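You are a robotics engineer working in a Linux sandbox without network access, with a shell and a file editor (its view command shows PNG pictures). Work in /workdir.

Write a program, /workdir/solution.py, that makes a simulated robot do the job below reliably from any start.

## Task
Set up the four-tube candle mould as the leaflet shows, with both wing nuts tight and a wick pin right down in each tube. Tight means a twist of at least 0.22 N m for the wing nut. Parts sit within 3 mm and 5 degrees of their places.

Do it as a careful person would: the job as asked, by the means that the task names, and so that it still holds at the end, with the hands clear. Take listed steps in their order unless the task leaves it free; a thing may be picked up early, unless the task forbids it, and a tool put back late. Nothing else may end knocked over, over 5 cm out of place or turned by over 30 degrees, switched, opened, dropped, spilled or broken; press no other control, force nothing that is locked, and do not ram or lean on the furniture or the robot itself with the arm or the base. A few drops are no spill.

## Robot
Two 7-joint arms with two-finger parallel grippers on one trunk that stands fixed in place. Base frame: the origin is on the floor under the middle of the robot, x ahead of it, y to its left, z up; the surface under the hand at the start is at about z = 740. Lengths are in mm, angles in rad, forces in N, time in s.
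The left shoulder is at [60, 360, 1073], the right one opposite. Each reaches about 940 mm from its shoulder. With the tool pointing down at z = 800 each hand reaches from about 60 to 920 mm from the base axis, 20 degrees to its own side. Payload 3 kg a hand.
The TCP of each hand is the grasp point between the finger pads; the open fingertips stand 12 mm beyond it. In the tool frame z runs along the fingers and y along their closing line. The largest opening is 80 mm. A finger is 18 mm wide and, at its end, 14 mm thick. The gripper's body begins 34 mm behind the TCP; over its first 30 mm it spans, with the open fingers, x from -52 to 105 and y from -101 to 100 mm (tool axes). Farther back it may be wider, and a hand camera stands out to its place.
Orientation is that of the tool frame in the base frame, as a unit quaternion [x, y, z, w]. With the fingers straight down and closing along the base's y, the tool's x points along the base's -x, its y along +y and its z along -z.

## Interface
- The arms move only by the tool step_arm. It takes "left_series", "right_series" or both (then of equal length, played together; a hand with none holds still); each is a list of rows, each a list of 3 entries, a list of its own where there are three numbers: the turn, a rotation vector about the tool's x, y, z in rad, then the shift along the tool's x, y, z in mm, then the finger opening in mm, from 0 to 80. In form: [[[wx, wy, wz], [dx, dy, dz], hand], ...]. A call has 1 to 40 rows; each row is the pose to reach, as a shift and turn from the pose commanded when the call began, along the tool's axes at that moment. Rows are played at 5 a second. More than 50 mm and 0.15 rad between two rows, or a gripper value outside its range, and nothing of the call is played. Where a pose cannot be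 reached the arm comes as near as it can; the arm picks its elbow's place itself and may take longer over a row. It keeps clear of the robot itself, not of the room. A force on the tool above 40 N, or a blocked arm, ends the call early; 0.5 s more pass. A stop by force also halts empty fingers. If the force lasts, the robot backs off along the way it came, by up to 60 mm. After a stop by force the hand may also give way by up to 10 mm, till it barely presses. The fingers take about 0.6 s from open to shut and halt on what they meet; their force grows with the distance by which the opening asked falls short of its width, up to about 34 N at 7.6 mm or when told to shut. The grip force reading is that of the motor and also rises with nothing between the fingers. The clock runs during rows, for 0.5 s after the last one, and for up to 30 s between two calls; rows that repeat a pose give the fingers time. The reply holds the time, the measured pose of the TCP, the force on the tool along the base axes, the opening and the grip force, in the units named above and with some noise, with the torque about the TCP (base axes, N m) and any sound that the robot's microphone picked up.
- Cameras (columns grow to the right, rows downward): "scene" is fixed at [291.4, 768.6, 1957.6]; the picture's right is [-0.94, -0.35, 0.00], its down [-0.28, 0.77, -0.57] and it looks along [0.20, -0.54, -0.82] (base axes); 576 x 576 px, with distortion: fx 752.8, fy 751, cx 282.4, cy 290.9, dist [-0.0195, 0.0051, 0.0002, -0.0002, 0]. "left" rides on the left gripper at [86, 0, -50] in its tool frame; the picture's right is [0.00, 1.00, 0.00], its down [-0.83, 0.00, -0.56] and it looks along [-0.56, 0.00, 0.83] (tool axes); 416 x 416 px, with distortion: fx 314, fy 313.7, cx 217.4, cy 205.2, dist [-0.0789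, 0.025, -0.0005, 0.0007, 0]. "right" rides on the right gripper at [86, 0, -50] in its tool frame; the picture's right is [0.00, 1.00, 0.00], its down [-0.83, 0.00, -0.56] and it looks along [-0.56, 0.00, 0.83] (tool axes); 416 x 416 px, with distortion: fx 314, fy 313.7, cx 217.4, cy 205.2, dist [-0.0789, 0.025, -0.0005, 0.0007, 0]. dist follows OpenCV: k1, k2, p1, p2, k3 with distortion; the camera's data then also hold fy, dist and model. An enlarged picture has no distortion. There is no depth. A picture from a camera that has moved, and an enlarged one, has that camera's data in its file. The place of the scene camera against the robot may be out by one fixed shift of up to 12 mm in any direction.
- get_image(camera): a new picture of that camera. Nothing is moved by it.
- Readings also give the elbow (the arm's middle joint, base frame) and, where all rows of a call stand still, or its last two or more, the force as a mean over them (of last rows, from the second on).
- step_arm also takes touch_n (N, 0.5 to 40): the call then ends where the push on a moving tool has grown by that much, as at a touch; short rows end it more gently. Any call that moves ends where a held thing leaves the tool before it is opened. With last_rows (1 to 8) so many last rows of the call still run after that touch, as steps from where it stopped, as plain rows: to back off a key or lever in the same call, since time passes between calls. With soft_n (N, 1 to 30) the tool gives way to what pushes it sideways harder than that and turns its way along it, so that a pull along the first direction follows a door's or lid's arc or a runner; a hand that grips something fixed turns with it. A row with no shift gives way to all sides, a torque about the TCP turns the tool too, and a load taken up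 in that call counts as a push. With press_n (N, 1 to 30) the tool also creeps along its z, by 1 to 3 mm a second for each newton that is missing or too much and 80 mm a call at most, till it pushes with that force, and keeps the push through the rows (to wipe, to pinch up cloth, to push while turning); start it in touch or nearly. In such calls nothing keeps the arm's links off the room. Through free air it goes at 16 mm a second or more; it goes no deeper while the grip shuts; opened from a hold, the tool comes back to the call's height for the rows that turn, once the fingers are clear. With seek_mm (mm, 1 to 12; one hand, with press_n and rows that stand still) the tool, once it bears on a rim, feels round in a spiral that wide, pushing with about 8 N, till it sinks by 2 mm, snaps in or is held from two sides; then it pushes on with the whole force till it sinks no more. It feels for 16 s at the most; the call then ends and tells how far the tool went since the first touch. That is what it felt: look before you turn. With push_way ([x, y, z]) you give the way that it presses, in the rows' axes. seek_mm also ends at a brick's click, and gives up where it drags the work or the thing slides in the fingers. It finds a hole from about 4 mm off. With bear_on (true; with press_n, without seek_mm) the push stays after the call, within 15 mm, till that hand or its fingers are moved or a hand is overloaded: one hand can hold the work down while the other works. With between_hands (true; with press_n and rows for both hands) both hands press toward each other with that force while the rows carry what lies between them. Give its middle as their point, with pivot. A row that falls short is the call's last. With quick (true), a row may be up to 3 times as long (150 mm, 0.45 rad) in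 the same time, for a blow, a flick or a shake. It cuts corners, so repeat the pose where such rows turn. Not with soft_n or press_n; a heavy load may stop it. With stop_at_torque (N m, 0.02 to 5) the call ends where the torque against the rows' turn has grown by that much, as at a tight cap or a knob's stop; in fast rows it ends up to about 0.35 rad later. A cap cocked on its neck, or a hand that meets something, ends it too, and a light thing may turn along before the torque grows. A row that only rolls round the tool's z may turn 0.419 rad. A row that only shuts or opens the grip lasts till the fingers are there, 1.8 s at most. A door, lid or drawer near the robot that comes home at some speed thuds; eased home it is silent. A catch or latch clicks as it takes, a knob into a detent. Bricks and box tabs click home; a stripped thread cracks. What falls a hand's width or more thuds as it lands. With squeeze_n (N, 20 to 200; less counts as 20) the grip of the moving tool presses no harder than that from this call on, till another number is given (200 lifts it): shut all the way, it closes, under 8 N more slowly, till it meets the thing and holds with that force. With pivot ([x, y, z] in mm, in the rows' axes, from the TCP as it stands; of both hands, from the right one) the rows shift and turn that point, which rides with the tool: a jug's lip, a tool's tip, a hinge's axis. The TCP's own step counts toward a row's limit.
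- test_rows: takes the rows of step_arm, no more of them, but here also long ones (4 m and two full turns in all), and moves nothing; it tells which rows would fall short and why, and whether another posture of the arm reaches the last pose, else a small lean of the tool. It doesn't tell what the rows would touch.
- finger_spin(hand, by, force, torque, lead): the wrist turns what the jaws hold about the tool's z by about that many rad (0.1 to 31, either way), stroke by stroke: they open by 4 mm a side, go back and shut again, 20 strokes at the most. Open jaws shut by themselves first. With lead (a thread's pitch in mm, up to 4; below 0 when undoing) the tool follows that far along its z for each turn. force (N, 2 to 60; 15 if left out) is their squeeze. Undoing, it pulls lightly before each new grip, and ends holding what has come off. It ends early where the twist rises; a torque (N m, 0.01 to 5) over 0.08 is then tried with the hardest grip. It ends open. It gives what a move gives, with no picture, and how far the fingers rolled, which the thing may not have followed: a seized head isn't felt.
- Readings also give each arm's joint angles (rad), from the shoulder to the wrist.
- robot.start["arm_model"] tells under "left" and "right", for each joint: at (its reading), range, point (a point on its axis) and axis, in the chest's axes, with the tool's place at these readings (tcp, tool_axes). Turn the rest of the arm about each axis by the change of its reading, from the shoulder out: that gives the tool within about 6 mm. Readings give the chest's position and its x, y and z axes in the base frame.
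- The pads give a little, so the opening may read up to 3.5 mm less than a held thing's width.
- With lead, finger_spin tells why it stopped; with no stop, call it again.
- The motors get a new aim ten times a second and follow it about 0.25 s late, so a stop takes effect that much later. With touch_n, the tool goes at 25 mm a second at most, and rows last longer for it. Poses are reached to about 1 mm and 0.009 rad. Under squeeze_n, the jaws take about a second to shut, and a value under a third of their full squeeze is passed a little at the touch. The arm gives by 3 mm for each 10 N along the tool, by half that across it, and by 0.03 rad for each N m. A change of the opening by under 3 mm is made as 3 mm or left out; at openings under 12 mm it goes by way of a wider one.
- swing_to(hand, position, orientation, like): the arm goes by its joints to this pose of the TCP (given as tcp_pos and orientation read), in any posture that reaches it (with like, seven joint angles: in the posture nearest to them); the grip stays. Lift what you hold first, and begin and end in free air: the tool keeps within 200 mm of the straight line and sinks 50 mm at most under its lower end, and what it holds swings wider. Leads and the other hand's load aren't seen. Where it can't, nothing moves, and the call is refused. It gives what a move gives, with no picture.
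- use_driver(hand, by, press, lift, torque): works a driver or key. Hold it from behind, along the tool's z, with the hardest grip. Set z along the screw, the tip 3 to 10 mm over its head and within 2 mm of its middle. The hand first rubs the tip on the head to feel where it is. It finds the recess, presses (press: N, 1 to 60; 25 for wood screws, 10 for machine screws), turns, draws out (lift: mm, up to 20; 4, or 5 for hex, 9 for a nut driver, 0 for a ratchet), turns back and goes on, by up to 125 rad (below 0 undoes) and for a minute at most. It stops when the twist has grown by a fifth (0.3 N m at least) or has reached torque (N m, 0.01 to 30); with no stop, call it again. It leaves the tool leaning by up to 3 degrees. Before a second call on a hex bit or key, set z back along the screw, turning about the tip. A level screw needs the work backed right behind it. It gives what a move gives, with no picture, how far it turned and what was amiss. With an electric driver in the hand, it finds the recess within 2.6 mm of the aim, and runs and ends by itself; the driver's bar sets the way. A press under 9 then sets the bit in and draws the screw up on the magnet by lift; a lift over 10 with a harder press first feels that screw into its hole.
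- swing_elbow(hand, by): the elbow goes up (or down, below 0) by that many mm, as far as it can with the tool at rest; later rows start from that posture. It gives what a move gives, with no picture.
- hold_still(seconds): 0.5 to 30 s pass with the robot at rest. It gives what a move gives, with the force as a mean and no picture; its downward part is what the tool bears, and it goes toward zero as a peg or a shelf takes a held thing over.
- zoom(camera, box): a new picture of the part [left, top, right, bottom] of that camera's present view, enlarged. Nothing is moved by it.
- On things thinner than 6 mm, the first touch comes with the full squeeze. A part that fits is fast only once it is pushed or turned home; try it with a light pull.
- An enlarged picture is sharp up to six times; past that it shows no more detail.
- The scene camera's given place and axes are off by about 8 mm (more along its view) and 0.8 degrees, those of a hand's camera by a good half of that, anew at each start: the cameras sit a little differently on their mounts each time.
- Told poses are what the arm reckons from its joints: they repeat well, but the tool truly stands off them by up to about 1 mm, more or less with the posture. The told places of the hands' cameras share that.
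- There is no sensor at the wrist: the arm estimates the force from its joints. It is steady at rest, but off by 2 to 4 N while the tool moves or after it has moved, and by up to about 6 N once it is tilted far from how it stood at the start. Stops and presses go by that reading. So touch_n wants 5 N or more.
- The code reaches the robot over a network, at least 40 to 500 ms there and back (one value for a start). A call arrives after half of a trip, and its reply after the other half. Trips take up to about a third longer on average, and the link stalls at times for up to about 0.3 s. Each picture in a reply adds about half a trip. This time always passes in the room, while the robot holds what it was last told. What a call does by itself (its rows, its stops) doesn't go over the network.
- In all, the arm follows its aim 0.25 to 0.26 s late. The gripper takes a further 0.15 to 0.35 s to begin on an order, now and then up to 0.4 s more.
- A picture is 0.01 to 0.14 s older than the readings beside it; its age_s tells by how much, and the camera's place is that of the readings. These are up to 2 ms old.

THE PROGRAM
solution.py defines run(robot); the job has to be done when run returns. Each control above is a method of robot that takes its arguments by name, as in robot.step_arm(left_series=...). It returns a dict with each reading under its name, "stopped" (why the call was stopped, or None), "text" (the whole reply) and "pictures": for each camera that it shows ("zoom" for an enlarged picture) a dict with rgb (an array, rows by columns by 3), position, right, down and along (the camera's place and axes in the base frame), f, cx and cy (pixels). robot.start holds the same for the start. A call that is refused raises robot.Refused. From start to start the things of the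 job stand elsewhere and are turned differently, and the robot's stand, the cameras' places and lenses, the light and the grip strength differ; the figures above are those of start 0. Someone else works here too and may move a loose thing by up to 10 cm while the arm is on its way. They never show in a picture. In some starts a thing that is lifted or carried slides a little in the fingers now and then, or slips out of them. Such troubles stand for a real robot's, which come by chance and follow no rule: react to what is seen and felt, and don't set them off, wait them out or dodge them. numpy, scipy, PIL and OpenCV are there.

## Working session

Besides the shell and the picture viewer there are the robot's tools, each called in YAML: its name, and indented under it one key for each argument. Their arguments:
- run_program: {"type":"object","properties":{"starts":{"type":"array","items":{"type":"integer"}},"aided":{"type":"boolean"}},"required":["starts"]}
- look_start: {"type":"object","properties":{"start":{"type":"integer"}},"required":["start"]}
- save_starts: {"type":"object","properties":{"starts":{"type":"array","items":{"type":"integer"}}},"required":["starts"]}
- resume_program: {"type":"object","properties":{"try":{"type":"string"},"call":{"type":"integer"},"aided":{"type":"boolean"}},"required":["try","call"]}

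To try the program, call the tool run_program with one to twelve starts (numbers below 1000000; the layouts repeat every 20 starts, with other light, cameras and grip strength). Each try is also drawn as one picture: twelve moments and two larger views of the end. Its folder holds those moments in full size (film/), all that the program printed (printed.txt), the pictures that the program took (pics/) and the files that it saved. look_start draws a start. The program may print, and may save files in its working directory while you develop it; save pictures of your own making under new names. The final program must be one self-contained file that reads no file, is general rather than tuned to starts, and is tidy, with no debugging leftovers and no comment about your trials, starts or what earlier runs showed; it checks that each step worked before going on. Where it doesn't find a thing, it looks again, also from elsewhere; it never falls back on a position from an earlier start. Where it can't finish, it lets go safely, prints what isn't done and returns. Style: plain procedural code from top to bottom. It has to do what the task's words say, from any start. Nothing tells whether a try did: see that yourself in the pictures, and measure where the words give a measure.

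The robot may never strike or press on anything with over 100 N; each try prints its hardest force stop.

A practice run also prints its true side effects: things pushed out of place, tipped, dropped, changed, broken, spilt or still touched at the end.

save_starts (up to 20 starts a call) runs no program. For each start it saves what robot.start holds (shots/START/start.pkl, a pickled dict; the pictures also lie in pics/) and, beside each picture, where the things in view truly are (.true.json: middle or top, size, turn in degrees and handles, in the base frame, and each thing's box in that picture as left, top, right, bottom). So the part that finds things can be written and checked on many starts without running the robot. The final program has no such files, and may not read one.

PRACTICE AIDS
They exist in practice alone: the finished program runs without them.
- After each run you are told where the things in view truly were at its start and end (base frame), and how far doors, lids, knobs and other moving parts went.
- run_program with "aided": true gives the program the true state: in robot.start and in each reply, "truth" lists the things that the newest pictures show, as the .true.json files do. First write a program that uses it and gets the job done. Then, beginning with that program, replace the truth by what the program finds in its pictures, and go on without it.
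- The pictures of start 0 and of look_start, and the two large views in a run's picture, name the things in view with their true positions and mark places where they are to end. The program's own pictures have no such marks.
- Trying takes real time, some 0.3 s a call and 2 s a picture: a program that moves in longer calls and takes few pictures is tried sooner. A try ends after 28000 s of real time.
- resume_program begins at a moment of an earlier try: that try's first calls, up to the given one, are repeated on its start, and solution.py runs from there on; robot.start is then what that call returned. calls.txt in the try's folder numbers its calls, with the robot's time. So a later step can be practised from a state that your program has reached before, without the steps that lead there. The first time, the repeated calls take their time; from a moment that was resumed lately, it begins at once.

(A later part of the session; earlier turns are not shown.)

View /workdir/runs/030_start64/film.png

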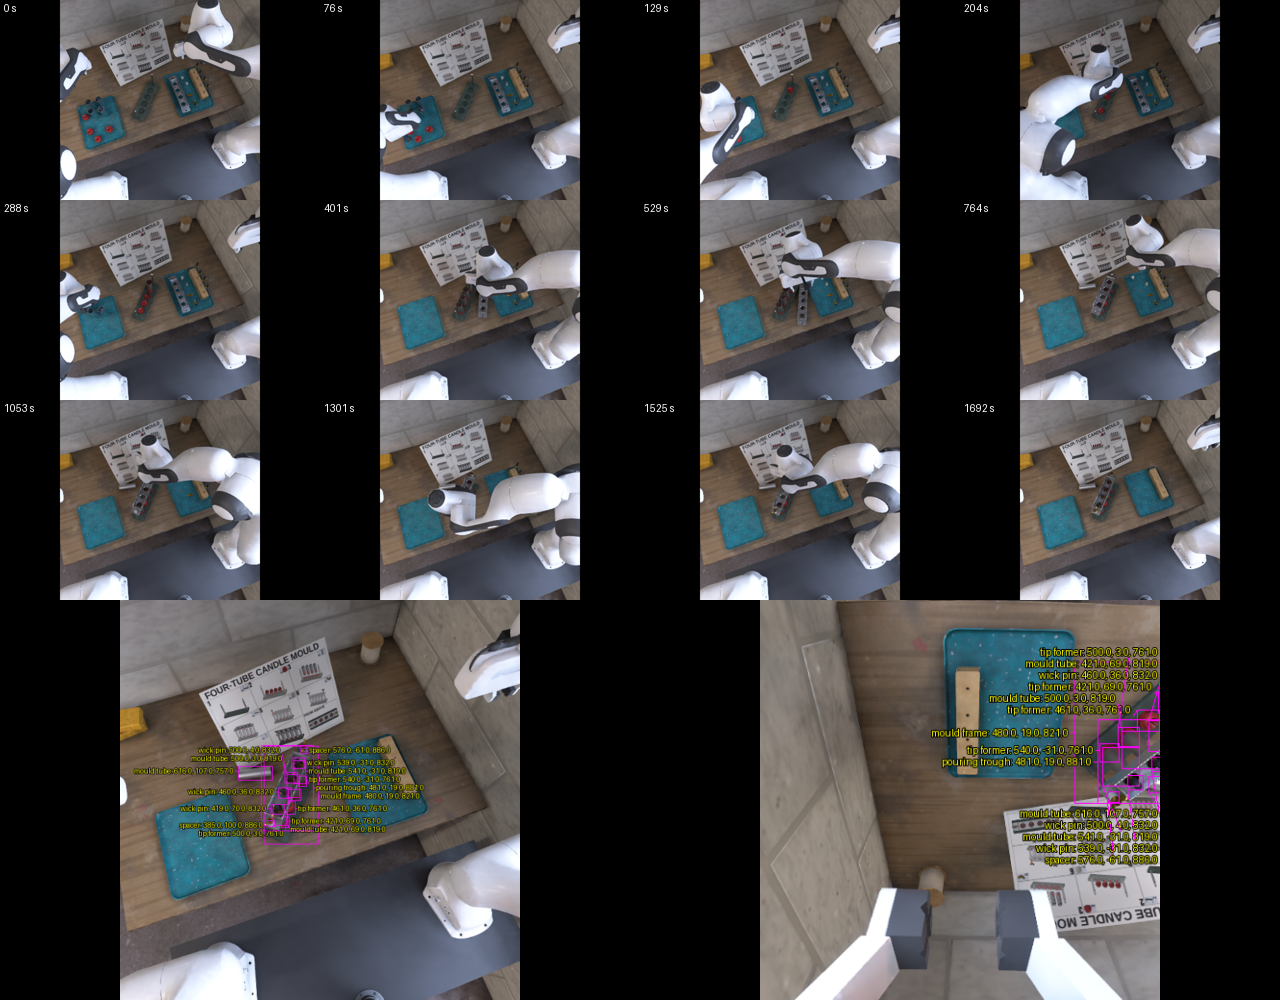

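```bash
cd /workdir && sed -n 128,224p runs/030_start64/log.txt | cut -c1-200; cat dev/fm.py
```

```text
[161 344] CHECKPOINT tube 26
[161 344] TAKE tube left cost 0.3 lean 0 yaw -15  open 48 [475.27 291.59 842.  ] to seat
[164 350] swing_to l {'hand': 'left'} pos [475.  291.7 905.7] F [ 0.2 -1.2  0.6] M [-0.01  0.02  0.07] open 47.6 | 
[166 351]   fit#43 tube  [-0.08  0.27 -0.66] [0. 0. 0.] sup 0.92 at [475.19 291.86 743.34]
[167 355] step_arm l {'touch_n': 8.0} pos [474.4 291.8 842.4] F [-0.9 -1.7  0.7] M [0.2 0.1 0.1] open 47.6 | 
[168 356]   shut 33.8
[169 358]   width 33.8
[171 363] swing_to l {'hand': 'left'} pos [ 459.9   37.5 1006.5] F [-0.8 -0.3 -0.9] M [-0.03  0.17  0.08] open 33.8 | 
[173 365]   fit#44 tube held [-1.13 -0.2   0.35] [-0.02 -0.05 -0.12] sup 0.87 at [460.69  35.65 807.69]
[173 365]   fit#45 frame  [-0.07 -0.66 -0.13] [0. 0. 0.] sup 0.78 at [479.83  19.04 739.87]
[175 368]   fit#46 tube held [-0.07  0.15 -0.18] [ 0.04 -0.05 -0.09] sup 0.84 at [461.22  35.72 788.29]
[175 368]   fit#47 frame  [ 0.11  0.08 -0.01] [ 0.  0. -0.] sup 0.81 at [479.94  19.12 739.99]
[176 372] step_arm l {'touch_n': 7.0} pos [459.   35.7 862.4] F [-0.7 -1.   1.5] M [ 0.15 -0.05  0.  ] open 33.8 | stopped in row 15 (left hand): touch
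[176 372]   let go tube [459.89  34.83 763.58] F [-0.7 -1.   1.5]
[179 375]   fit#48 tube  [-0.42 -0.76 -0.43] [-0.1  -0.02 -0.  ] sup 0.92 at [459.64  35.   763.56]
[179 375] CHECKPOINT trough 0
[179 375] TAKE trough right cost 3.7 lean 6 yaw -0  open 64 [ 452.96 -207.2   758.  ] to seat
[181 380] swing_to l {'hand': 'left'} pos [ 482.7  201.  1156.7] F [-1.6 -1.8 -0.8] M [ 0.19 -0.17  0.03] open 42.8 | 
[182 382] swing_to l {'hand': 'left'} pos [ 329.6  350.4 1329.9] F [ 0.6 -1.9  0.3] M [0.13 0.07 0.07] open 42.8 | 
[185 386] swing_to r {'hand': 'right'} pos [ 479.6 -263.3 1107. ] F [ 0.5 -0.5  1.8] M [ 0.07 -0.06 -0.12] open 64.0 | 
[186 387] swing_to r {'hand': 'right'} pos [ 452.2 -206.8  861.8] F [0.8 0.9 1.7] M [0.01 0.09 0.01] open 64.0 | 
[188 389]   fit#49 trough  [0.14 0.17 0.3 ] [0.   0.   0.08] sup 0.84 at [ 453.1  -207.03  744.3 ]
[189 393] step_arm r {'touch_n': 8.0} pos [ 452.8 -206.9  758. ] F [ 0.7 -0.5  2.1] M [ 0.15 -0.01  0.01] open 64.0 | 
[190 394]   shut 56.0
[191 396]   width 56.0
[193 400] swing_to r {'hand': 'right'} pos [461.1 -99.5 932.3] F [-0.9  0.4 -2.6] M [ 0.09 -0.11 -0.18] open 56.0 | 
[193 400] INJECT DROP trough [461.12 -99.5  930.9 ]
[194 401] step_arm r {} pos [461.2 -99.7 932.8] F [-0.3  0.   0.9] M [ 0.09 -0.02 -0.16] open 64.0 | heard: thud
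[195 403]   shut 0.0
[195 403] PRINT Setback: injected
[196 405] hold_still r {'seconds': 1.5} pos [461.2 -99.7 932.8] F [-0.4  0.1  1. ] M [ 0.09 -0.03 -0.17] open 0.0 | 
[196 405]   let go trough [461.43 -99.71 919.1 ] F [-0.4  0.1  1. ]
[200 411] swing_to r {'hand': 'right'} pos [ 468.4 -100.  1077.2] F [-0.1  0.4  3.2] M [ 0.03 -0.24 -0.08] open 80.0 | 
[203 415] swing_to r {'hand': 'right'} pos [ 437.5 -164.1 1070. ] F [-1.   0.5  2. ] M [ 0.09 -0.07 -0.05] open 80.0 | 
[206 418] swing_to r {'hand': 'right'} pos [ 471.4 -112.1 1076.5] F [-0.2 -0.9  2. ] M [ 0.17 -0.07  0.01] open 80.0 | 
[209 424] swing_to r {'hand': 'right'} pos [ 421.5  -43.9 1070.4] F [-0.1  0.4  0.9] M [ 0.04 -0.05 -0.09] open 80.0 | 
[211 425] search trough 1 [([462, -100, 757], 0)]
[212 438] swing_to r {'hand': 'right'} pos [ 478.7 -100.1  987.3] F [0.2 0.4 2.9] M [-0.02 -0.14 -0.03] open 80.0 | 
[215 442] swing_to r {'hand': 'right'} pos [ 448.5 -136.   985.1] F [0.  0.2 1.2] M [ 0.08  0.1  -0.05] open 80.0 | 
[217 443]   fit#50 trough  [-0.  0.  0.] [-0. -0.  0.] sup 0.84 at [ 461.75 -100.34  748.1 ]
[217 443] STUDY trough [461.55 -99.43 760.36] tilt 4 worth 0.84
[217 443] PUSH trough [461.55 -99.43 760.36] ('right', array([ 620.52, -163.67,  777.  ]), array([ 527.3, -124.8,  777. ]), np.float64(0.0))
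[218 475]   shut 0.0
[219 476] swing_to r {'hand': 'right'} pos [ 620.3 -164.4  866.8] F [0.6 1.2 1.3] M [-0.15  0.03  0.04] open 0.0 | 
[221 483] step_arm r {'touch_n': 8.0} pos [ 620.3 -163.3  777.7] F [ 0.3 -0.6  2.2] M [0.12 0.08 0.07] open 0.0 | 
[222 490] step_arm r {'touch_n': 7.0} pos [ 527.1 -124.9  777.3] F [-0.3 -0.1  1.7] M [ 0.07 -0.09  0.  ] open 0.0 | 
[223 494] PRINT Setback: a trough had to be pushed clear
[224 496] hold_still r {'seconds': 1.5} pos [ 529.9 -125.2  867.2] F [-0.7  0.4  0.6] M [-0.09 -0.08 -0.09] open 0.0 | 
[227 501] swing_to r {'hand': 'right'} pos [ 468.4  -99.2 1077. ] F [1.2 0.3 1.6] M [ 0.14  0.06 -0.1 ] open 80.0 | 
[230 504] swing_to r {'hand': 'right'} pos [ 438.2 -163.5 1070.4] F [ 0.6 -1.7 -0.5] M [ 0.24  0.11 -0.01] open 80.0 | 
[233 508] swing_to r {'hand': 'right'} pos [ 472.5 -111.8 1076.3] F [0.2 0.8 1.2] M [ 0.02 -0.02 -0.05] open 80.0 | 
[236 514] swing_to r {'hand': 'right'} pos [ 422.2  -43.5 1069.6] F [0.5 0.  0.5] M [ 0.1  -0.06 -0.17] open 80.0 | 
[238 515] search trough 1 [([418, -78, 752], 0)]
[239 530] swing_to r {'hand': 'right'} pos [434.3 -78.  987.6] F [ 1.4 -0.2  1.2] M [ 0.02  0.01 -0.06] open 80.0 | 
[242 533] swing_to r {'hand': 'right'} pos [ 404.4 -114.4  985.1] F [1.2 0.9 1.4] M [ 0.16  0.14 -0.12] open 80.0 | 
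[244 534]   fit#51 trough  [-0.  0.  0.] [-0.  0.  0.] sup 0.83 at [417.25 -78.55 746.35]
[244 534] STUDY trough [417.02 -77.81 758.63] tilt 4 worth 0.83
[244 534] TAKE trough right cost 13.5 lean 6 yaw 158 slanted open 70 [417.25 -78.55 754.  ] to seat
[246 548] swing_to r {'hand': 'right'} pos [407.7 -75.1 883.6] F [ 0.9 -0.4  1.8] M [0.14 0.07 0.06] open 70.0 | 
[249 551]   fit#52 trough  [-6.18  1.5   0.  ] [ 0.    0.   -0.53] sup 0.64 at [411.04 -77.09 740.  ]
[250 554] PRINT Setback: the trough is no longer where it was seen
[251 556] hold_still r {'seconds': 1.5} pos [407.8 -75.  842.8] F [0.5 1.3 1.8] M [-0.06  0.11 -0.13] open 70.0 | 
[251 556] TAKE trough right cost 5.4 lean 6 yaw 157  open 70 [383.19 -65.28 754.84] to seat
[253 560] swing_to r {'hand': 'right'} pos [383.  -65.6 877.8] F [1.8 1.2 1.5] M [ 0.02  0.14 -0.12] open 70.0 | 
[255 562]   fit#53 trough  [ 1.91 -0.51  0.  ] [0.   0.   0.09] sup 0.63 at [412.95 -77.61 740.  ]
[256 565] step_arm r {'touch_n': 8.0} pos [385.4 -65.6 754.7] F [0.5 0.8 1.8] M [-0.08  0.1   0.03] open 70.0 | 
[257 567]   shut 56.8
[258 569]   width 56.0
[260 573] swing_to r {'hand': 'right'} pos [423.4 -54.6 924.1] F [-1.6 -0.5 -2.7] M [ 0.16 -0.21 -0.01] open 56.0 | 
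[260 573] INJECT DROP trough [414.61 -83.14 918.63]
[262 576]   shut 0.0
[262 576] PRINT Setback: injected
[263 578] hold_still r {'seconds': 1.5} pos [423.6 -54.2 924.5] F [-0.6 -0.4  1.5] M [ 0.03 -0.11 -0.05] open 0.0 | 
[263 578]   let go trough [415.25 -81.54 906.66] F [-0.6 -0.4  1.5]
[267 585] swing_to r {'hand': 'right'} pos [ 421.1  -82.7 1077.3] F [1.3 0.5 0.6] M [ 0.    0.09 -0.06] open 80.0 | 
[270 589] swing_to r {'hand': 'right'} pos [ 391.1 -146.9 1069.8] F [1.3 0.3 1.2] M [ 0.    0.14 -0.16] open 80.0 | 
[273 592] swing_to r {'hand': 'right'} pos [ 425.2  -95.  1076.8] F [ 0.2 -1.5  0.6] M [ 0.17 -0.01  0.01] open 80.0 | 
[276 598] swing_to r {'hand': 'right'} pos [ 375.   -26.6 1069.8] F [1.  1.3 1.5] M [-0.08 -0.01 -0.01] open 80.0 | 
[278 599] search trough 1 [([409, -113, 762], 0)]
[279 614] swing_to r {'hand': 'right'} pos [ 426.7 -112.9  987.7] F [-0.1  0.5  1.5] M [-0.1   0.02 -0.07] open 80.0 | 
[282 617] swing_to r {'hand': 'right'} pos [ 396.7 -149.2  985.6] F [-0.5  0.3  2.4] M [ 0.08  0.01 -0.07] open 80.0 | 
[284 618]   fit#54 trough  [-0.  0.  0.] [ 0. -0. -0.] sup 0.90 at [ 409.   -113.44  755.18]
[284 618] STUDY trough [ 408.92 -114.23  767.45] tilt 4 worth 0.90
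[284 618] TAKE trough right cost 1.9 lean 2 yaw 74  open 70 [416.97 -85.46 767.9 ] to seat
[286 624] swing_to r {'hand': 'right'} pos [416.2 -85.8 839.4] F [0.2 1.  2.3] M [-0.11 -0.03  0.05] open 70.0 | 
[288 625]   fit#55 trough  [-0.02  0.59  0.38] [ 0.02 -0.08 -0.05] sup 0.88 at [ 408.99 -112.85  755.56]
[289 629] step_arm r {'touch_n': 8.0} pos [417.2 -84.2 768.4] F [-0.5  0.9  2.3] M [-0.06  0.    0.14] open 70.0 | 
[290 631]   shut 56.0
[291 633]   width 56.0
[293 637] swing_to r {'hand': 'right'} pos [425.3   0.7 945.7] F [ 0.3  0.3 -2.6] M [0.1  0.12 0.01] open 56.0 | 
[295 638]   fit#56 trough held [0.57 0.03 0.21] [-0.2   0.13  0.3 ] sup 0.73 at [448.   -20.41 934.6 ]
[295 638]   fit#57 frame  [-0.01 -0.58 -0.42] [0.  0.  0.2] sup 0.68 at [479.93  18.54 739.58]
[297 642]   fit#58 trough held [ 0.17 -0.08 -0.06] [ 0.14  0.06 -0.13] sup 0.73 at [479.53  18.37 914.2 ]
[298 649] step_arm r {'touch_n': 7.0} pos [457.5  38.6 878.9] F [ 1.1  1.  -0.2] M [-0.11  0.14 -0.07] open 56.0 | stopped in row 27 (right hand): touch
[298 649]   let go trough [480.96  18.89 868.57] F [ 1.1  1.  -0.2]
[301 652]   fit#59 trough  [0.67 0.41 0.42] [ 0.01 -0.24 -0.32] sup 0.84 at [480.62  18.97 867.99]
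[301 652] CHECKPOINT spacer -125
import sys,cv2,glob,numpy as np
sys.path.insert(0,'/workdir/dev')
run=glob.glob('/workdir/runs/%s'%sys.argv[1])[0]; cols=int(sys.argv[2]); size=int(sys.argv[3]); ims=[]
for a in sys.argv[4:]:
    for k in (range(int(a.split('-')[0]),int(a.split('-')[1])+1) if '-' in a else [int(a)]):
        im=cv2.imread('%s/fits/%03d.jpg'%(run,k))
        if im is None: continue
        im=cv2.resize(im,(size,size),interpolation=cv2.INTER_AREA); cv2.putText(im,str(k),(4,18),0,0.6,(0,255,255),2); ims.append(im)
while len(ims)%cols: ims.append(ims[0]*0)
cv2.imwrite('/workdir/tmp/a.png',np.vstack([np.hstack(ims[i:i+cols]) for i in range(0,len(ims),cols)]))
```

```bash
cd /workdir && grep -nE "CHECKPOINT|INJECT|Setback|search|thud|PUSH|TAKE|blocked|force on" runs/030_start66/log.txt | cut -c1-240 | sed -n 1,110p
```

```text
1:[22 42] search leaflet 1 [([772, 138, 876], 0)]
2:[22 42] search frame 1 [([498, 63, 822], 0)]
3:[22 42] search left tray 1 [([452, 343, 746], 0)]
4:[22 42] search right tray 1 [([454, -274, 746], 0)]
5:[22 42] search tube 4 [([476, 386, 799], 0), ([542, 438, 799], 0), ([501, 282, 799], 0), ([559, 313, 799], 0)]
6:[22 42] search former 4 [([431, 321, 759], 0), ([359, 248, 759], 0), ([405, 374, 759], 0), ([337, 363, 759], 0)]
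7:[22 42] search block 1 [([471, -354, 766], 0)]
8:[22 42] search trough 1 [([452, -207, 756], 0)]
9:[22 42] search pin 4 [([593, -332, 753], 92), ([502, -354, 827], 1), ([447, -354, 827], 0), ([395, -354, 827], 1)]
10:[22 42] search spacer 2 [([490, -257, 752], 0), ([544, -274, 752], 0)]
11:[22 42] search nut 2 [([423, -270, 753], 85), ([352, -284, 755], 0)]
12:[22 42] CHECKPOINT former -78
13:[22 42] TAKE former left cost 2.2 lean 12 yaw -15  open 43 [360.83 247.64 776.29] to seat
21:[32 90] INJECT DROP former [430.52 200.92 972.91]
22:[33 91] step_arm l {} pos [431.5 201.  990.4] F [0.  0.2 0.9] M [-0.09 -0.11 -0.01] open 36.1 | heard: thud
24:[34 93] PRINT Setback: injected
31:[50 118] search former 1 [([416, 234, 759], 0)]
36:[56 130] TAKE former left cost 5.6 lean 12 yaw -0 slanted open 43 [339.18 363.27 776.29] to seat
52:[76 193] CHECKPOINT former 78
53:[76 193] TAKE former left cost 3.8 lean 15 yaw -17  open 43 [416.76 233.94 779.87] to seat
68:[96 241] CHECKPOINT former -26
69:[96 241] TAKE former left cost 3.0 lean 0 yaw -75  open 43 [431.01 321.23 776.5 ] to seat
84:[115 284] CHECKPOINT former 26
85:[115 284] TAKE former left cost 3.5 lean 6 yaw -135  open 43 [405.64 374.42 776.45] to seat
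102:[136 327] CHECKPOINT tube -78
103:[136 327] TAKE tube left cost 0.4 lean 0 yaw -15  open 48 [500.53 281.81 842.  ] to seat
118:[156 375] CHECKPOINT tube 78
119:[156 375] TAKE tube left cost 0.0 lean 0 yaw -0  open 48 [559.34 313.12 842.  ] to seat
127:[167 401] INJECT DROP tube [524.01 223.9  989.82]
128:[168 402] step_arm l {} pos [ 524.4  224.2 1033.4] F [-0.3  0.3 -0.3] M [0.16 0.14 0.2 ] open 41.4 | heard: thud
130:[169 404] PRINT Setback: injected
137:[185 428] search tube 1 []
142:[197 459] search tube 1 [([657, 182, 758], 88)]
155:[219 504] search tube 1 []
163:[233 538] search tube 1 []
171:[248 569] search tube 1 []
179:[264 610] search tube 1 []
187:[278 645] search tube 1 []
192:[290 672] search tube 1 []
195:[293 694] swing_to r {'hand': 'right'} pos [ 680.9 -345.8 1089.2] F [ 1.8 -0.8  0.2] M [ 0.28 -0.12  0.02] open 80.1 | the right wrist leant on something, up to 11 N stops so far: 1 stopped (right hand): the arm was blocked; the command
196:[293 694] PRINT Setback: the right arm did not get through (stopped (right hand): the arm was blocked; the commanded pose is now the measured one)
207:[312 727] search tube 1 []
214:[325 759] search tube 1 []
219:[337 787] search tube 1 [([666, 184, 759], 91)]
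234:[361 833] search tube 1 []
245:[379 873] search tube 1 []
253:[395 905] search tube 1 []
261:[411 939] search tube 1 []
264:[414 956] swing_to r {'hand': 'right'} pos [ 657.4 -192.2 1094.3] F [-0.3  0.1 -0.2] M [ 0.33 -0.3   0.08] open 80.1 | the right wrist leant on something, up to 55 N stops so far: 2 stopped (right hand): the arm was blocked; the command
265:[414 956] PRINT Setback: the right arm did not get through (stopped (right hand): the arm was blocked; the commanded pose is now the measured one)
272:[422 973] swing_to l {'hand': 'left'} pos [ 683.4  246.4 1084. ] F [-1.2 -0.7 -0.1] M [-0.05  0.04  0.02] open 80.1 | the left wrist leant on something, up to 7 N stops so far: 3, the hardest at 40 N stopped (left hand): the force on th
273:[422 973] PRINT Setback: the left arm did not get through (stopped (left hand): the force on the tool passed its limit at 40 N (the readings are from after the stop); the commanded pose is now the measured one)
280:[436 994] search tube 1 []
287:[449 1025] search tube 1 []
295:[464 1058] search tube 1 []
301:[477 1086] search tube 1 [([665, 183, 759], 91)]
319:[504 1140] search tube 1 []
326:[519 1174] search tube 1 []
334:[535 1209] search tube 1 []
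337:[538 1228] swing_to r {'hand': 'right'} pos [ 662.6 -200.  1089.9] F [1.9 0.1 3.6] M [ 0.18 -0.23  0.26] open 80.1 | the right wrist leant on something, up to 109 N stops so far: 4, the hardest at 40 N stopped (right hand): the arm was 
338:[538 1228] PRINT Setback: the right arm did not get through (stopped (right hand): the arm was blocked; the commanded pose is now the measured one)
345:[546 1246] swing_to l {'hand': 'left'} pos [ 683.9  245.4 1083.9] F [-0.5  0.3 -1.2] M [-0.2  -0.05  0.03] open 80.1 | the left wrist leant on something, up to 74 N stops so far: 5, the hardest at 40 N stopped (left hand): the arm was b
346:[546 1246] PRINT Setback: the left arm did not get through (stopped (left hand): the arm was blocked; the commanded pose is now the measured one)
353:[560 1268] search tube 1 []
360:[573 1299] search tube 1 []
368:[588 1331] search tube 1 []
374:[601 1360] search tube 1 [([665, 183, 758], 91)]
392:[628 1414] search tube 1 []
400:[644 1452] search tube 1 []
408:[660 1490] search tube 1 []
411:[663 1509] swing_to r {'hand': 'right'} pos [ 655.2 -187.8 1096.2] F [ 0.7 -0.3  0.4] M [ 0.12 -0.14  0.2 ] open 80.1 | the right wrist leant on something, up to 26 N stops so far: 6, the hardest at 40 N stopped (right hand): the arm wa
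412:[663 1509] PRINT Setback: the right arm did not get through (stopped (right hand): the arm was blocked; the commanded pose is now the measured one)
419:[671 1524] swing_to l {'hand': 'left'} pos [ 679.3  260.8 1086.4] F [0.6 0.2 0.1] M [-0.24  0.07  0.04] open 80.1 | the left wrist leant on something, up to 100 N stops so far: 7, the hardest at 40 N stopped (left hand): the arm was blo
420:[671 1524] PRINT Setback: the left arm did not get through (stopped (left hand): the arm was blocked; the commanded pose is now the measured one)
422:[673 1528] swing_to l {'hand': 'left'} pos [ 679.6  259.  1086.3] F [ 0.2  0.9 -0.4] M [-0.31  0.03 -0.01] open 80.1 | the left wrist leant on something, up to 12 N stops so far: 8, the hardest at 40 N stopped (left hand): the arm was b
423:[673 1528] PRINT Setback: the left arm did not get through (stopped (left hand): the arm was blocked; the commanded pose is now the measured one)
425:[675 1531] swing_to l {'hand': 'left'} pos [ 679.7  258.6 1086. ] F [ 0.4  1.8 -0.2] M [-0.41  0.09  0.04] open 80.1 | the left wrist leant on something, up to 11 N stops so far: 9, the hardest at 40 N stopped (left hand): the arm was b
426:[675 1531] PRINT Setback: the left arm did not get through (stopped (left hand): the arm was blocked; the commanded pose is now the measured one)
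433:[689 1553] search tube 1 []
440:[702 1587] search tube 1 []
448:[717 1618] search tube 1 []
454:[730 1649] search tube 1 [([665, 184, 758], 91)]
472:[757 1705] search tube 1 []
480:[773 1745] search tube 1 []
488:[789 1782] search tube 1 []
491:[792 1798] swing_to r {'hand': 'right'} pos [ 658.1 -192.4 1093.5] F [-0.3 -0.4 -1.9] M [ 0.35 -0.28  0.13] open 80.1 | the right wrist leant on something, up to 97 N hardest press of base, trunk or arm so far: 49 N stops so far: 10, th
492:[792 1798] PRINT Setback: the right arm did not get through (stopped (right hand): the arm was blocked; the commanded pose is now the measured one)
504:[812 1831] search tube 1 []
511:[825 1863] search tube 1 []
519:[840 1896] search tube 1 []
525:[853 1926] search tube 1 [([657, 182, 758], 88)]
543:[880 1980] search tube 1 []
550:[895 2016] search tube 1 []
558:[911 2053] search tube 1 []
561:[914 2074] swing_to r {'hand': 'right'} pos [ 656.9 -189.3 1094.7] F [ 0.3 -1.1 -1.9] M [ 0.1  -0.09 -0.04] open 80.1 | the right wrist leant on something, up to 43 N hardest press of base, trunk or arm so far: 49 N stops so far: 11, th
562:[914 2074] PRINT Setback: the right arm did not get through (stopped (right hand): the arm was blocked; the commanded pose is now the measured one)
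574:[934 2110] search tube 1 []
581:[947 2142] search tube 1 []
586:[959 2171] search tube 1 [([666, 184, 758], 91)]
601:[983 2218] search tube 1 []
612:[1001 2264] search tube 1 []
619:[1016 2300] search tube 1 []
627:[1032 2340] search tube 1 []
630:[1035 2359] swing_to r {'hand': 'right'} pos [ 655.4 -189.4 1095.2] F [ 0.8  0.7 -1.7] M [0.11 0.03 0.08] open 80.1 | the right wrist leant on something, up to 27 N hardest press of base, trunk or arm so far: 49 N stops so far: 12, the 
631:[1035 2359] PRINT Setback: the right arm did not get through (stopped (right hand): the arm was blocked; the commanded pose is now the measured one)
643:[1055 2394] search tube 1 []
650:[1068 2426] search tube 1 []
658:[1083 2458] search tube 1 []
664:[1096 2488] search tube 1 [([666, 183, 758], 91)]
682:[1123 2541] search tube 1 []
```

```bash
cd /workdir && sed -n 137,200p runs/030_start66/log.txt | cut -c1-210; grep -nE "^ *(29[0-4]|41[1-5]|42[0-3])[ :.]" runs/030_start66/calls.txt | cut -c1-400; tail -5 runs/030_start66/calls.txt | cut -c1-300
```

```text
[185 428] search tube 1 []
[186 443] swing_to l {'hand': 'left'} pos [ 457.1  150.  1077.3] F [1.2 0.7 0.5] M [0.04 0.29 0.18] open 80.1 | 
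[189 447] swing_to l {'hand': 'left'} pos [ 426.5  213.6 1070.2] F [0.  0.1 0.9] M [ 0.12 -0.05  0.06] open 80.1 | 
[192 451] swing_to l {'hand': 'left'} pos [ 460.2  162.1 1076.7] F [-1.8 -1.  -0.6] M [0.25 0.19 0.1 ] open 80.1 | 
[195 457] swing_to l {'hand': 'left'} pos [ 410.8   94.5 1070.4] F [ 0.7  1.  -1.4] M [ 0.07  0.11 -0.11] open 80.1 | 
[197 459] search tube 1 [([657, 182, 758], 88)]
[198 472] swing_to l {'hand': 'left'} pos [ 511.    96.1 1071.8] F [ 0.2  0.7 -0.2] M [-0.2   0.26  0.02] open 80.1 | 
[199 474] swing_to l {'hand': 'left'} pos [ 603.9  126.7 1041.7] F [ 0.6 -0.1  0.5] M [0.02 0.28 0.03] open 80.1 | 
[200 476] swing_to l {'hand': 'left'} pos [673.4 182.7 986.8] F [ 0.   1.3 -1.1] M [-0.22  0.11  0.22] open 80.1 | 
[203 479] swing_to l {'hand': 'left'} pos [664.3 203.  984.6] F [ 0.6 -0.3  1. ] M [0.   0.18 0.12] open 80.1 | 
[204 481] swing_to l {'hand': 'left'} pos [643.8 217.8 985.8] F [-0.6  0.1 -0.9] M [0.01 0.08 0.01] open 80.1 | 
[206 482]   fit#34 tube  [ 0. -0. -0.] [-0.  0.  0.] sup 0.41 at [648.02 235.27 751.75]
[206 482] STUDY tube [654.86 181.37 760.3 ] tilt 81 worth 0.41
[207 485] swing_to l {'hand': 'left'} pos [ 561.2  325.2 1036. ] F [ 1.8  0.6 -0.2] M [-0.09  0.34 -0.06] open 80.1 | 
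[208 488] swing_to l {'hand': 'left'} pos [ 456.5  390.2 1075.9] F [ 0.9 -0.1  0.7] M [ 0.    0.27 -0.03] open 80.1 | 
[211 492] swing_to l {'hand': 'left'} pos [ 426.6  454.1 1069.1] F [ 0.  -0.4  0.7] M [0.21 0.19 0.29] open 80.1 | 
[214 496] swing_to l {'hand': 'left'} pos [ 460.5  402.9 1076.1] F [-1.3 -0.1 -0.7] M [0.   0.12 0.07] open 80.1 | 
[217 502] swing_to l {'hand': 'left'} pos [ 410.8  333.7 1069.9] F [-0.2  0.  -0.2] M [-0.04  0.13 -0.16] open 80.1 | 
[219 504] search tube 1 []
[219 504] NO ROUTE left [ 706.89  150.   1077.  ]
[220 518] swing_to l {'hand': 'left'} pos [ 550.9  294.2 1095.3] F [-1.3  0.4 -0.3] M [ 0.06  0.12 -0.13] open 80.1 | 
[221 520] swing_to l {'hand': 'left'} pos [ 676.6  214.1 1069. ] F [-0.2  0.   1. ] M [-0.17  0.09  0.16] open 80.1 | 
[224 524] swing_to l {'hand': 'left'} pos [ 710.4  162.5 1076.1] F [-0.3 -0.4  0.2] M [0.2  0.31 0.14] open 80.1 | 
[227 530] swing_to l {'hand': 'left'} pos [ 660.8   94.6 1069.5] F [-0.8  0.3 -0.3] M [-0.02  0.29  0.05] open 80.1 | 
[230 535] swing_to l {'hand': 'left'} pos [ 615.9  149.8 1059. ] F [ 0.4  0.  -1.9] M [-0.1   0.16  0.12] open 80.1 | 
[231 537] swing_to l {'hand': 'left'} pos [ 558.5  201.7 1041.8] F [-0.8  0.  -0.6] M [0.05 0.06 0.3 ] open 80.1 | 
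[233 538] search tube 1 []
[234 549] swing_to l {'hand': 'left'} pos [ 669.1  280.3 1072.6] F [ 1.1 -0.3 -0.1] M [-0.15  0.18 -0.02] open 80.1 | 
[235 551] swing_to l {'hand': 'left'} pos [ 706.2  390.  1076.7] F [ 1.1  0.6 -0.2] M [0.12 0.17 0.27] open 80.1 | 
[238 555] swing_to l {'hand': 'left'} pos [ 703.9  430.8 1075.3] F [0.6 0.3 0.7] M [-0.2   0.15  0.07] open 80.1 | 
[239 556] swing_to l {'hand': 'left'} pos [ 676.3  453.8 1070.5] F [ 0.5 -0.7  0.1] M [-0.07  0.15  0.02] open 80.1 | 
[242 560] swing_to l {'hand': 'left'} pos [ 709.7  402.3 1076.6] F [-1.5  0.3 -1. ] M [0.01 0.1  0.14] open 80.1 | 
[245 565] swing_to l {'hand': 'left'} pos [ 685.6  383.8 1064. ] F [ 1.3 -0.5 -1.3] M [ 0.17  0.11 -0.04] open 80.1 | 
[246 568] swing_to l {'hand': 'left'} pos [ 660.7  333.7 1070.3] F [-0.8  0.2 -0.3] M [-0.04  0.18 -0.01] open 80.1 | 
[248 569] search tube 1 []
[249 585] swing_to l {'hand': 'left'} pos [ 609.4  359.7 1078.4] F [-1.1  0.1 -0.7] M [ 0.04 -0.01 -0.17] open 80.1 | 
[250 587] swing_to l {'hand': 'left'} pos [ 330.2  349.7 1329.7] F [-0.4 -1.1 -0.5] M [0.2  0.14 0.14] open 80.1 | 
[252 591] swing_to r {'hand': 'right'} pos [ 431.9 -228.7 1227.5] F [-0.4 -0.5  0.9] M [ 0.17 -0.38  0.08] open 80.1 | 
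[253 593] swing_to r {'hand': 'right'} pos [ 456.4  -90.4 1076.6] F [0.3 0.4 0. ] M [ 0.04 -0.01 -0.05] open 80.1 | 
[256 598] swing_to r {'hand': 'right'} pos [ 426.5 -154.  1070.1] F [ 0.5 -0.6  1.4] M [ 0.21 -0.21  0.28] open 80.1 | 
[259 602] swing_to r {'hand': 'right'} pos [ 460.8 -102.1 1076.8] F [-0.3 -1.1 -0.1] M [ 0.14 -0.37  0.08] open 80.1 | 
[262 608] swing_to r {'hand': 'right'} pos [ 411.   -34.2 1069.9] F [ 0.3 -0.4  1.3] M [ 0.15 -0.17  0.19] open 80.1 | 
[264 610] search tube 1 []
[264 610] NO ROUTE right [ 706.89  -90.   1077.  ]
[265 625] swing_to r {'hand': 'right'} pos [ 549.   -67.5 1079.7] F [0.6 1.3 2.1] M [ 0.1  -0.18 -0.05] open 80.1 | 
[266 628] swing_to r {'hand': 'right'} pos [ 676.6 -153.7 1069.6] F [-0.4 -0.5  1.1] M [ 0.25 -0.16 -0.02] open 80.1 | 
[269 631] swing_to r {'hand': 'right'} pos [ 710.5 -102.9 1076.4] F [-1.4 -1.1  0.7] M [ 0.21 -0.49  0.2 ] open 80.1 | 
[272 638] swing_to r {'hand': 'right'} pos [ 661.1  -33.7 1069.2] F [ 0.5 -0.8  0. ] M [ 0.28 -0.15  0.06] open 80.1 | 
[275 642] swing_to r {'hand': 'right'} pos [ 617.1  -88.4 1060.6] F [0.2 0.9 1.4] M [-0.08 -0.31 -0.04] open 80.1 | 
[276 643] swing_to r {'hand': 'right'} pos [ 558.4 -141.8 1041.4] F [-0.8  0.7  1.4] M [-0.03 -0.32  0.04] open 80.1 | 
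[278 645] search tube 1 []
[279 656] swing_to r {'hand': 'right'} pos [ 457.  -330.3 1077.5] F [0.4 0.1 0.8] M [ 0.23 -0.43  0.08] open 80.1 | 
[282 660] swing_to r {'hand': 'right'} pos [ 426.4 -394.5 1070.1] F [-0.1 -0.3  1.9] M [ 0.23 -0.21  0.12] open 80.1 | 
[285 664] swing_to r {'hand': 'right'} pos [ 460.6 -343.  1076.6] F [-0.7 -1.6  1.6] M [ 0.5  -0.16  0.17] open 80.1 | 
[288 671] swing_to r {'hand': 'right'} pos [ 410.7 -273.9 1069.8] F [-0.4 -1.3  0.9] M [ 0.34 -0.33 -0.04] open 80.1 | 
[290 672] search tube 1 []
[291 690] swing_to r {'hand': 'right'} pos [ 511.8 -312.  1082.5] F [-0.4 -1.3  0.6] M [ 0.49 -0.2   0.09] open 80.1 | 
[292 692] swing_to r {'hand': 'right'} pos [ 610.1 -359.8 1078.5] F [ 1.  -0.1  0.9] M [ 0.37 -0.05  0.11] open 80.1 | 
[293 694] swing_to r {'hand': 'right'} pos [ 680.9 -345.8 1089.2] F [ 1.8 -0.8  0.2] M [ 0.28 -0.12  0.02] open 80.1 | the right wrist leant on something, up to 11 N stops so far: 1 stopped (right hand): the ar
[293 694] PRINT Setback: the right arm did not get through (stopped (right hand): the arm was blocked; the commanded pose is now the measured one)
[294 696] hold_still r {'seconds': 1.5} pos [ 680.9 -345.8 1089.1] F [ 1.7 -0.7  0.1] M [ 0.28 -0.12  0.02] open 80.1 | stops so far: 1
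[295 699] swing_to r {'hand': 'right'} pos [ 609.6 -360.2 1078.6] F [ 0.2 -1.4  0.6] M [ 0.22 -0.03  0.15] open 80.1 | stops so far: 1
[296 701] swing_to r {'hand': 'right'} pos [ 329.8 -349.7 1330. ] F [ 0.7 -0.2 -0.3] M [ 0.3  -0.13 -0.04] open 80.1 | stops so far: 1
[298 705] swing_to l {'hand': 'left'} pos [ 609.7  359.6 1078.6] F [-0.7 -0.7 -0.9] M [-0.07  0.16 -0.19] open 80.1 | stops so far: 1
290:290 672.2 s get_image
291:291 690.2 s swing_to
292:292 691.8 s swing_to
293:293 693.9 s swing_to
294:294 696.2 s hold_still
411:411 939.3 s get_image
412:412 952.8 s swing_to
413:413 954.5 s swing_to
414:414 955.7 s swing_to
415:415 957.9 s hold_still
420:420 969.6 s swing_to
421:421 971.6 s swing_to
422:422 973.0 s swing_to
423:423 975.3 s hold_still
1979 4528.7 s zoom
1980 4531.2 s swing_to
1981 4532.5 s step_arm
1982 4532.8 s zoom
1983 4550.2 s step_arm
```

View /workdir/runs/030_start66/film.png

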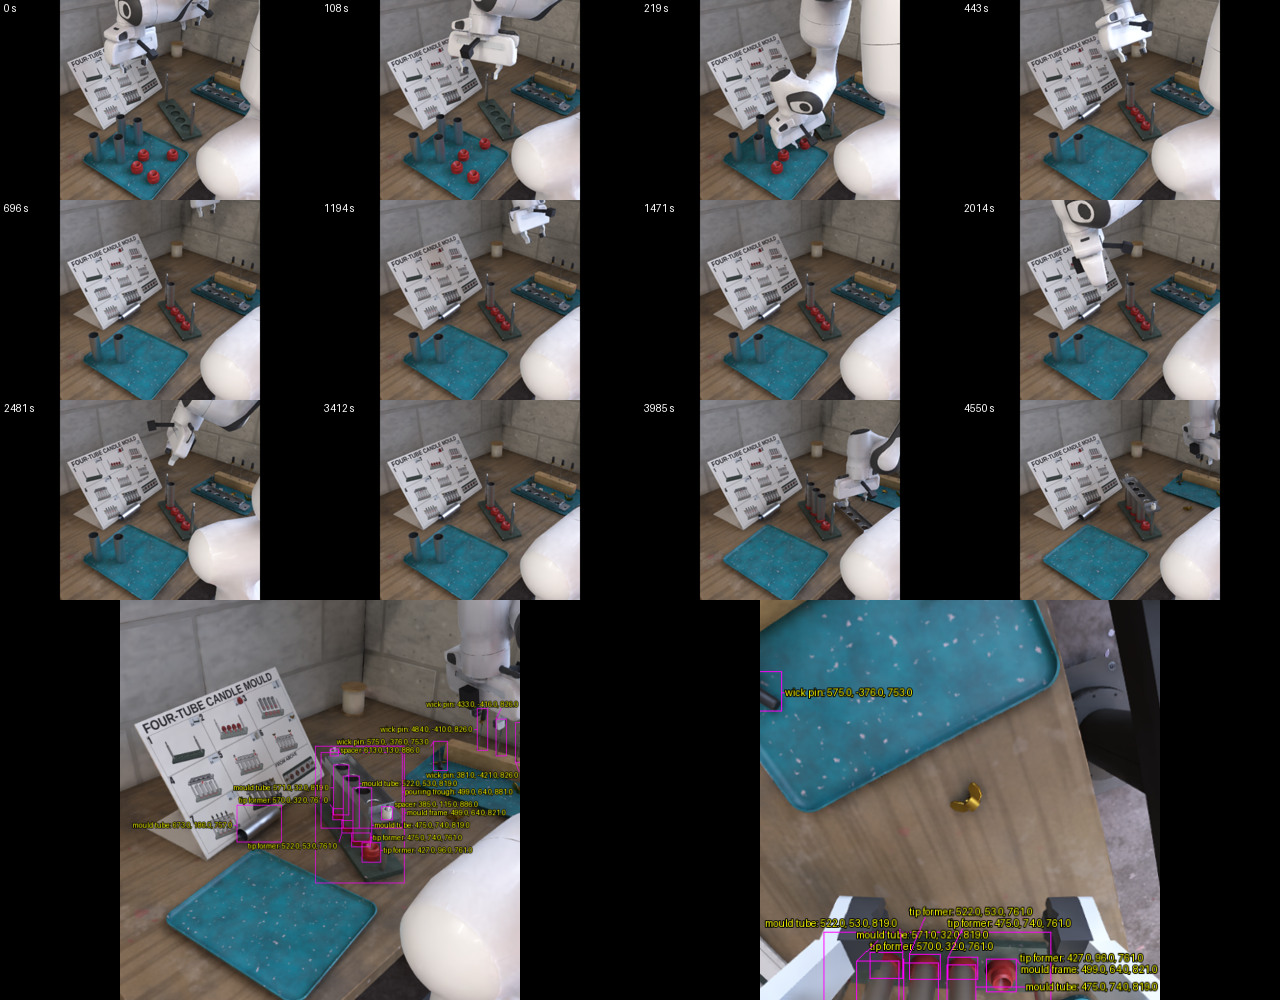

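```bash
cd /workdir && grep -H "leant" runs/*/log.txt runs/*/printed.txt | grep -v 030_start66 | cut -c1-260 | head -30; echo; grep -h "leant" runs/030_start66/log.txt | sed -E 's/F \[.*open [0-9.]+//' | cut -c1-150; cat dev/lib.py | head -80
```

```text
runs/017_start1/log.txt:[209 513] step_arm r {'touch_n': 6.0} pos [ 612.4 -123.7  874.8] F [-0.4 -1.7  0.4] M [ 0.23 -0.1   0.14] open 16.2 | the right upper arm leant on something, up to 23 N stops so far: 1 stopped in row 31 (right hand): the arm was blocked
runs/017_start1/log.txt:[210 514] step_arm r {} pos [ 612.4 -123.7  874.8] F [-0.4 -1.7  0.6] M [ 0.24 -0.09  0.15] open 26.2 | the right upper arm leant on something, up to 7 N heard: thud stops so far: 1
runs/017_start16/log.txt:[315 673] step_arm r {'touch_n': 8.0} pos [ 478.4 -278.7  760.2] F [-0.8  0.6  0. ] M [-0.18  0.15 -0.11] open 54.2 | the right forearm leant on something, up to 11 N
runs/020_start34/log.txt:[208 560] step_arm r {} pos [ 435.3 -176.5  935.8] F [-2.2  1.1  0.3] M [-0.22 -0.17 -0.15] open 25.7 | the right forearm leant on something, up to 16 N stops so far: 1 stopped in row 8 (right hand): the arm was blocked; the commanded 
runs/020_start34/log.txt:[208 560] GO FAILED [ 609.46 -359.93 1078.37] miss [174.36 183.45 142.3 ] [ -23.15  -12.81 -119.75] [ 1.55 -0.33 -1.23  2.61  0.09  0.73 -1.85] ool's z of: [4.189, -2.618] the right forearm leant on something, up to 16 N chest position
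runs/020_start34/log.txt:[209 563] hold_still r {'seconds': 1.5} pos [ 435.5 -176.6  935.7] F [-2.1  1.   0.3] M [-0.22 -0.16 -0.14] open 25.7 | the right forearm leant on something, up to 6 N stops so far: 1
runs/020_start37/log.txt:[459 923] step_arm r {'touch_n': 7.0} pos [ 568.5 -240.   762.9] F [1.2 0.1 2.2] M [-0.15  0.05  0.23] open 37.6 | the right forearm leant on something, up to 30 N

[293 694] swing_to r {'hand': 'right'} pos [ 680.9 -345.8 1089.2]  | the right wrist leant on something, up to 11 N stops so far: 1 stopped (right han
[414 956] swing_to r {'hand': 'right'} pos [ 657.4 -192.2 1094.3]  | the right wrist leant on something, up to 55 N stops so far: 2 stopped (right han
[415 958] hold_still r {'seconds': 1.5} pos [ 656.6 -191.4 1094.6]  | the right wrist leant on something, up to 5 N stops so far: 2
[422 973] swing_to l {'hand': 'left'} pos [ 683.4  246.4 1084. ]  | the left wrist leant on something, up to 7 N stops so far: 3, the hardest at 40 N 
[538 1228] swing_to r {'hand': 'right'} pos [ 662.6 -200.  1089.9]  | the right wrist leant on something, up to 109 N stops so far: 4, the hardest at 
[539 1230] hold_still r {'seconds': 1.5} pos [ 662.5 -199.2 1090. ]  | the right wrist leant on something, up to 6 N stops so far: 4, the hardest at 4
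[540 1234] swing_to r {'hand': 'right'} pos [ 650.3 -283.8 1087.8]  | the right wrist leant on something, up to 10 N stops so far: 4, the hardest at 4
[546 1246] swing_to l {'hand': 'left'} pos [ 683.9  245.4 1083.9]  | the left wrist leant on something, up to 74 N stops so far: 5, the hardest at 40 
[663 1509] swing_to r {'hand': 'right'} pos [ 655.2 -187.8 1096.2]  | the right wrist leant on something, up to 26 N stops so far: 6, the hardest at 4
[665 1513] swing_to r {'hand': 'right'} pos [ 646.  -277.8 1090.1]  | the right wrist leant on something, up to 10 N stops so far: 6, the hardest at 4
[671 1524] swing_to l {'hand': 'left'} pos [ 679.3  260.8 1086.4]  | the left wrist leant on something, up to 100 N stops so far: 7, the hardest at 40
[673 1528] swing_to l {'hand': 'left'} pos [ 679.6  259.  1086.3]  | the left wrist leant on something, up to 12 N stops so far: 8, the hardest at 40 
[675 1531] swing_to l {'hand': 'left'} pos [ 679.7  258.6 1086. ]  | the left wrist leant on something, up to 11 N stops so far: 9, the hardest at 40 
[792 1798] swing_to r {'hand': 'right'} pos [ 658.1 -192.4 1093.5]  | the right wrist leant on something, up to 97 N hardest press of base, trunk or a
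[914 2074] swing_to r {'hand': 'right'} pos [ 656.9 -189.3 1094.7]  | the right wrist leant on something, up to 43 N hardest press of base, trunk or a
[1035 2359] swing_to r {'hand': 'right'} pos [ 655.4 -189.4 1095.2]  | the right wrist leant on something, up to 27 N hardest press of base, trunk or 
[1158 2631] swing_to r {'hand': 'right'} pos [ 662.5 -200.5 1090. ]  | the right wrist leant on something, up to 78 N hardest press of base, trunk or 
[1159 2633] hold_still r {'seconds': 1.5} pos [ 662.3 -199.4 1090.1]  | the right wrist leant on something, up to 10 N hardest press of base, trunk or
[1281 2904] swing_to r {'hand': 'right'} pos [ 654.2 -187.  1096. ]  | the right wrist leant on something, up to 22 N hardest press of base, trunk or 
[1404 3181] swing_to r {'hand': 'right'} pos [ 655.  -188.1 1096.2]  | the right wrist leant on something, up to 20 N hardest press of base, trunk or 
[1527 3454] swing_to r {'hand': 'right'} pos [ 654.  -186.8 1096.2]  | the right wrist leant on something, up to 40 N hardest press of base, trunk or 
[1650 3724] swing_to r {'hand': 'right'} pos [ 655.7 -190.5 1095.9]  | the right wrist leant on something, up to 48 N hardest press of base, trunk or 
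[1658 3740] swing_to l {'hand': 'left'} pos [ 679.5  261.6 1086.6]  | the left wrist leant on something, up to 80 N hardest press of base, trunk or ar
[1660 3743] swing_to l {'hand': 'left'} pos [ 679.5  260.7 1086.1]  | the left wrist leant on something, up to 25 N hardest press of base, trunk or ar
import sys,glob,pickle,time
import numpy as np,cv2
np.set_printoptions(precision=2,suppress=True,linewidth=200)
for _f in sorted(glob.glob('/workdir/src/*.py')): exec(compile(open(_f).read(),_f,'exec'))
def load(s):
    f='/workdir/tmp/cal%d.pkl'%s
    D=pickle.load(open(f,'rb')); WORLD['arm_model']=D['start']['arm_model']; WORLD['chest']=np.array(D['start']['chest position'])
    return D
def tile(ims,cols,out='/workdir/tmp/a.png',scale=1):
    if scale!=1: ims=[cv2.resize(np.ascontiguousarray(i),None,fx=scale,fy=scale,interpolation=cv2.INTER_AREA if scale<1 else cv2.INTER_CUBIC) for i in ims]
    h=max(i.shape[0] for i in ims); w=max(i.shape[1] for i in ims); rows=(len(ims)+cols-1)//cols
    M=np.zeros((h*rows,w*cols,3),np.uint8)
    for j,i in enumerate(ims):
        if i.ndim==2: i=np.dstack([i]*3)
        M[(j//cols)*h:(j//cols)*h+i.shape[0],(j%cols)*w:(j%cols)*w+i.shape[1]]=i
    cv2.imwrite(out,M[...,::-1])
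from scipy.ndimage import map_coordinates,maximum_filter
from scipy.optimize import minimize
def _escore(v,P,T,s=0.8):
    u=project(v,P); t=unit(project(v,P+T*0.1)-u); n=t[...,::-1]*[1,-1]
    if ('g',s) not in v: v['g',s]=cv2.GaussianBlur(v['rgb'].astype(np.float32),(0,0),s)
    im=v['g',s]; S=lambda u:np.stack([map_coordinates(im[...,k],[u[...,1],u[...,0]],order=1,mode='nearest') for k in range(3)],-1)
    return np.sqrt(np.linalg.norm(S(u+n*.7)-S(u-n*.7),axis=-1)+1)*((u>1)&(u<414)).all(-1)
def circ(x,y,z,r,n=90):
    a=np.arange(n)*2*np.pi/n
    return np.c_[x+r*np.cos(a),y+r*np.sin(a),z+0*a],np.c_[-np.sin(a),np.cos(a),0*a]
def fitc(cs,p0,ss=(3,0.8)):
    p=np.array(p0,float)
    for s in ss:
        f=lambda p:-sum(_escore(c,*circ(*p),s).mean() for c in cs)
        p=minimize(f,p,method='Nelder-Mead',options=dict(initial_simplex=p+np.r_[np.zeros((1,4)),np.eye(4)*0.3],xatol=.01)).x
    return p,-f(p)/len(cs)
def scanrz(cs,x,y,rs,zs,k=6):
    M=np.array([[np.mean([_escore(c,*circ(x,y,z,r,60)).mean() for c in cs]) for r in rs] for z in zs])
    I=np.argwhere(M==maximum_filter(M,5)); I=sorted(I,key=lambda i:-M[tuple(i)])[:k]
    for i,j in I: print('   z %.2f r %.2f score %.2f'%(zs[i],rs[j],M[i,j]))
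def tri(cs,us):
    A=np.zeros((3,3));b=np.zeros(3)
    for c,u in zip(cs,us):
        d=rays(c,u)[0]; M=np.eye(3)-np.outer(d,d); A+=M; b+=M@c['camera'][:3,3]
    return np.linalg.solve(A,b)
def onz(v,u,z):
    d=rays(v,u); e=v['camera'][:3,3]; return e+d*((z-e[2])/d[:,2:])
def draw(v,items,scale=1,col=(255,255,0)):
    im=cv2.resize(v['rgb'],None,fx=scale,fy=scale,interpolation=cv2.INTER_CUBIC)
    for t in items:
        _,u,_=outline_in(v,t)
        for p in np.rint((u+.5)*scale-.5).astype(int): im[max(p[1],0):p[1]+1,max(p[0],0):p[0]+1]=col
    return im
NAMES={'mould frame':'frame','tip former':'former','mould tube':'tube','pouring trough':'trough','spacer':'spacer','wing nut':'nut','wick pin':'pin'}
def oldviews(tag):
    L=pickle.load(open('/workdir/runs/005_start4/geo4.pkl','rb')); ARM['right'].update(pose=pose([0,0,5000]),opening=80)
    return [mounted(view_of('right',c),np.r_[-4.819,-1.052,10.381,3.082,1.263,0.514]) for c in L if c['tag']==tag and c['hand']=='right' and 'dist' not in c]
```

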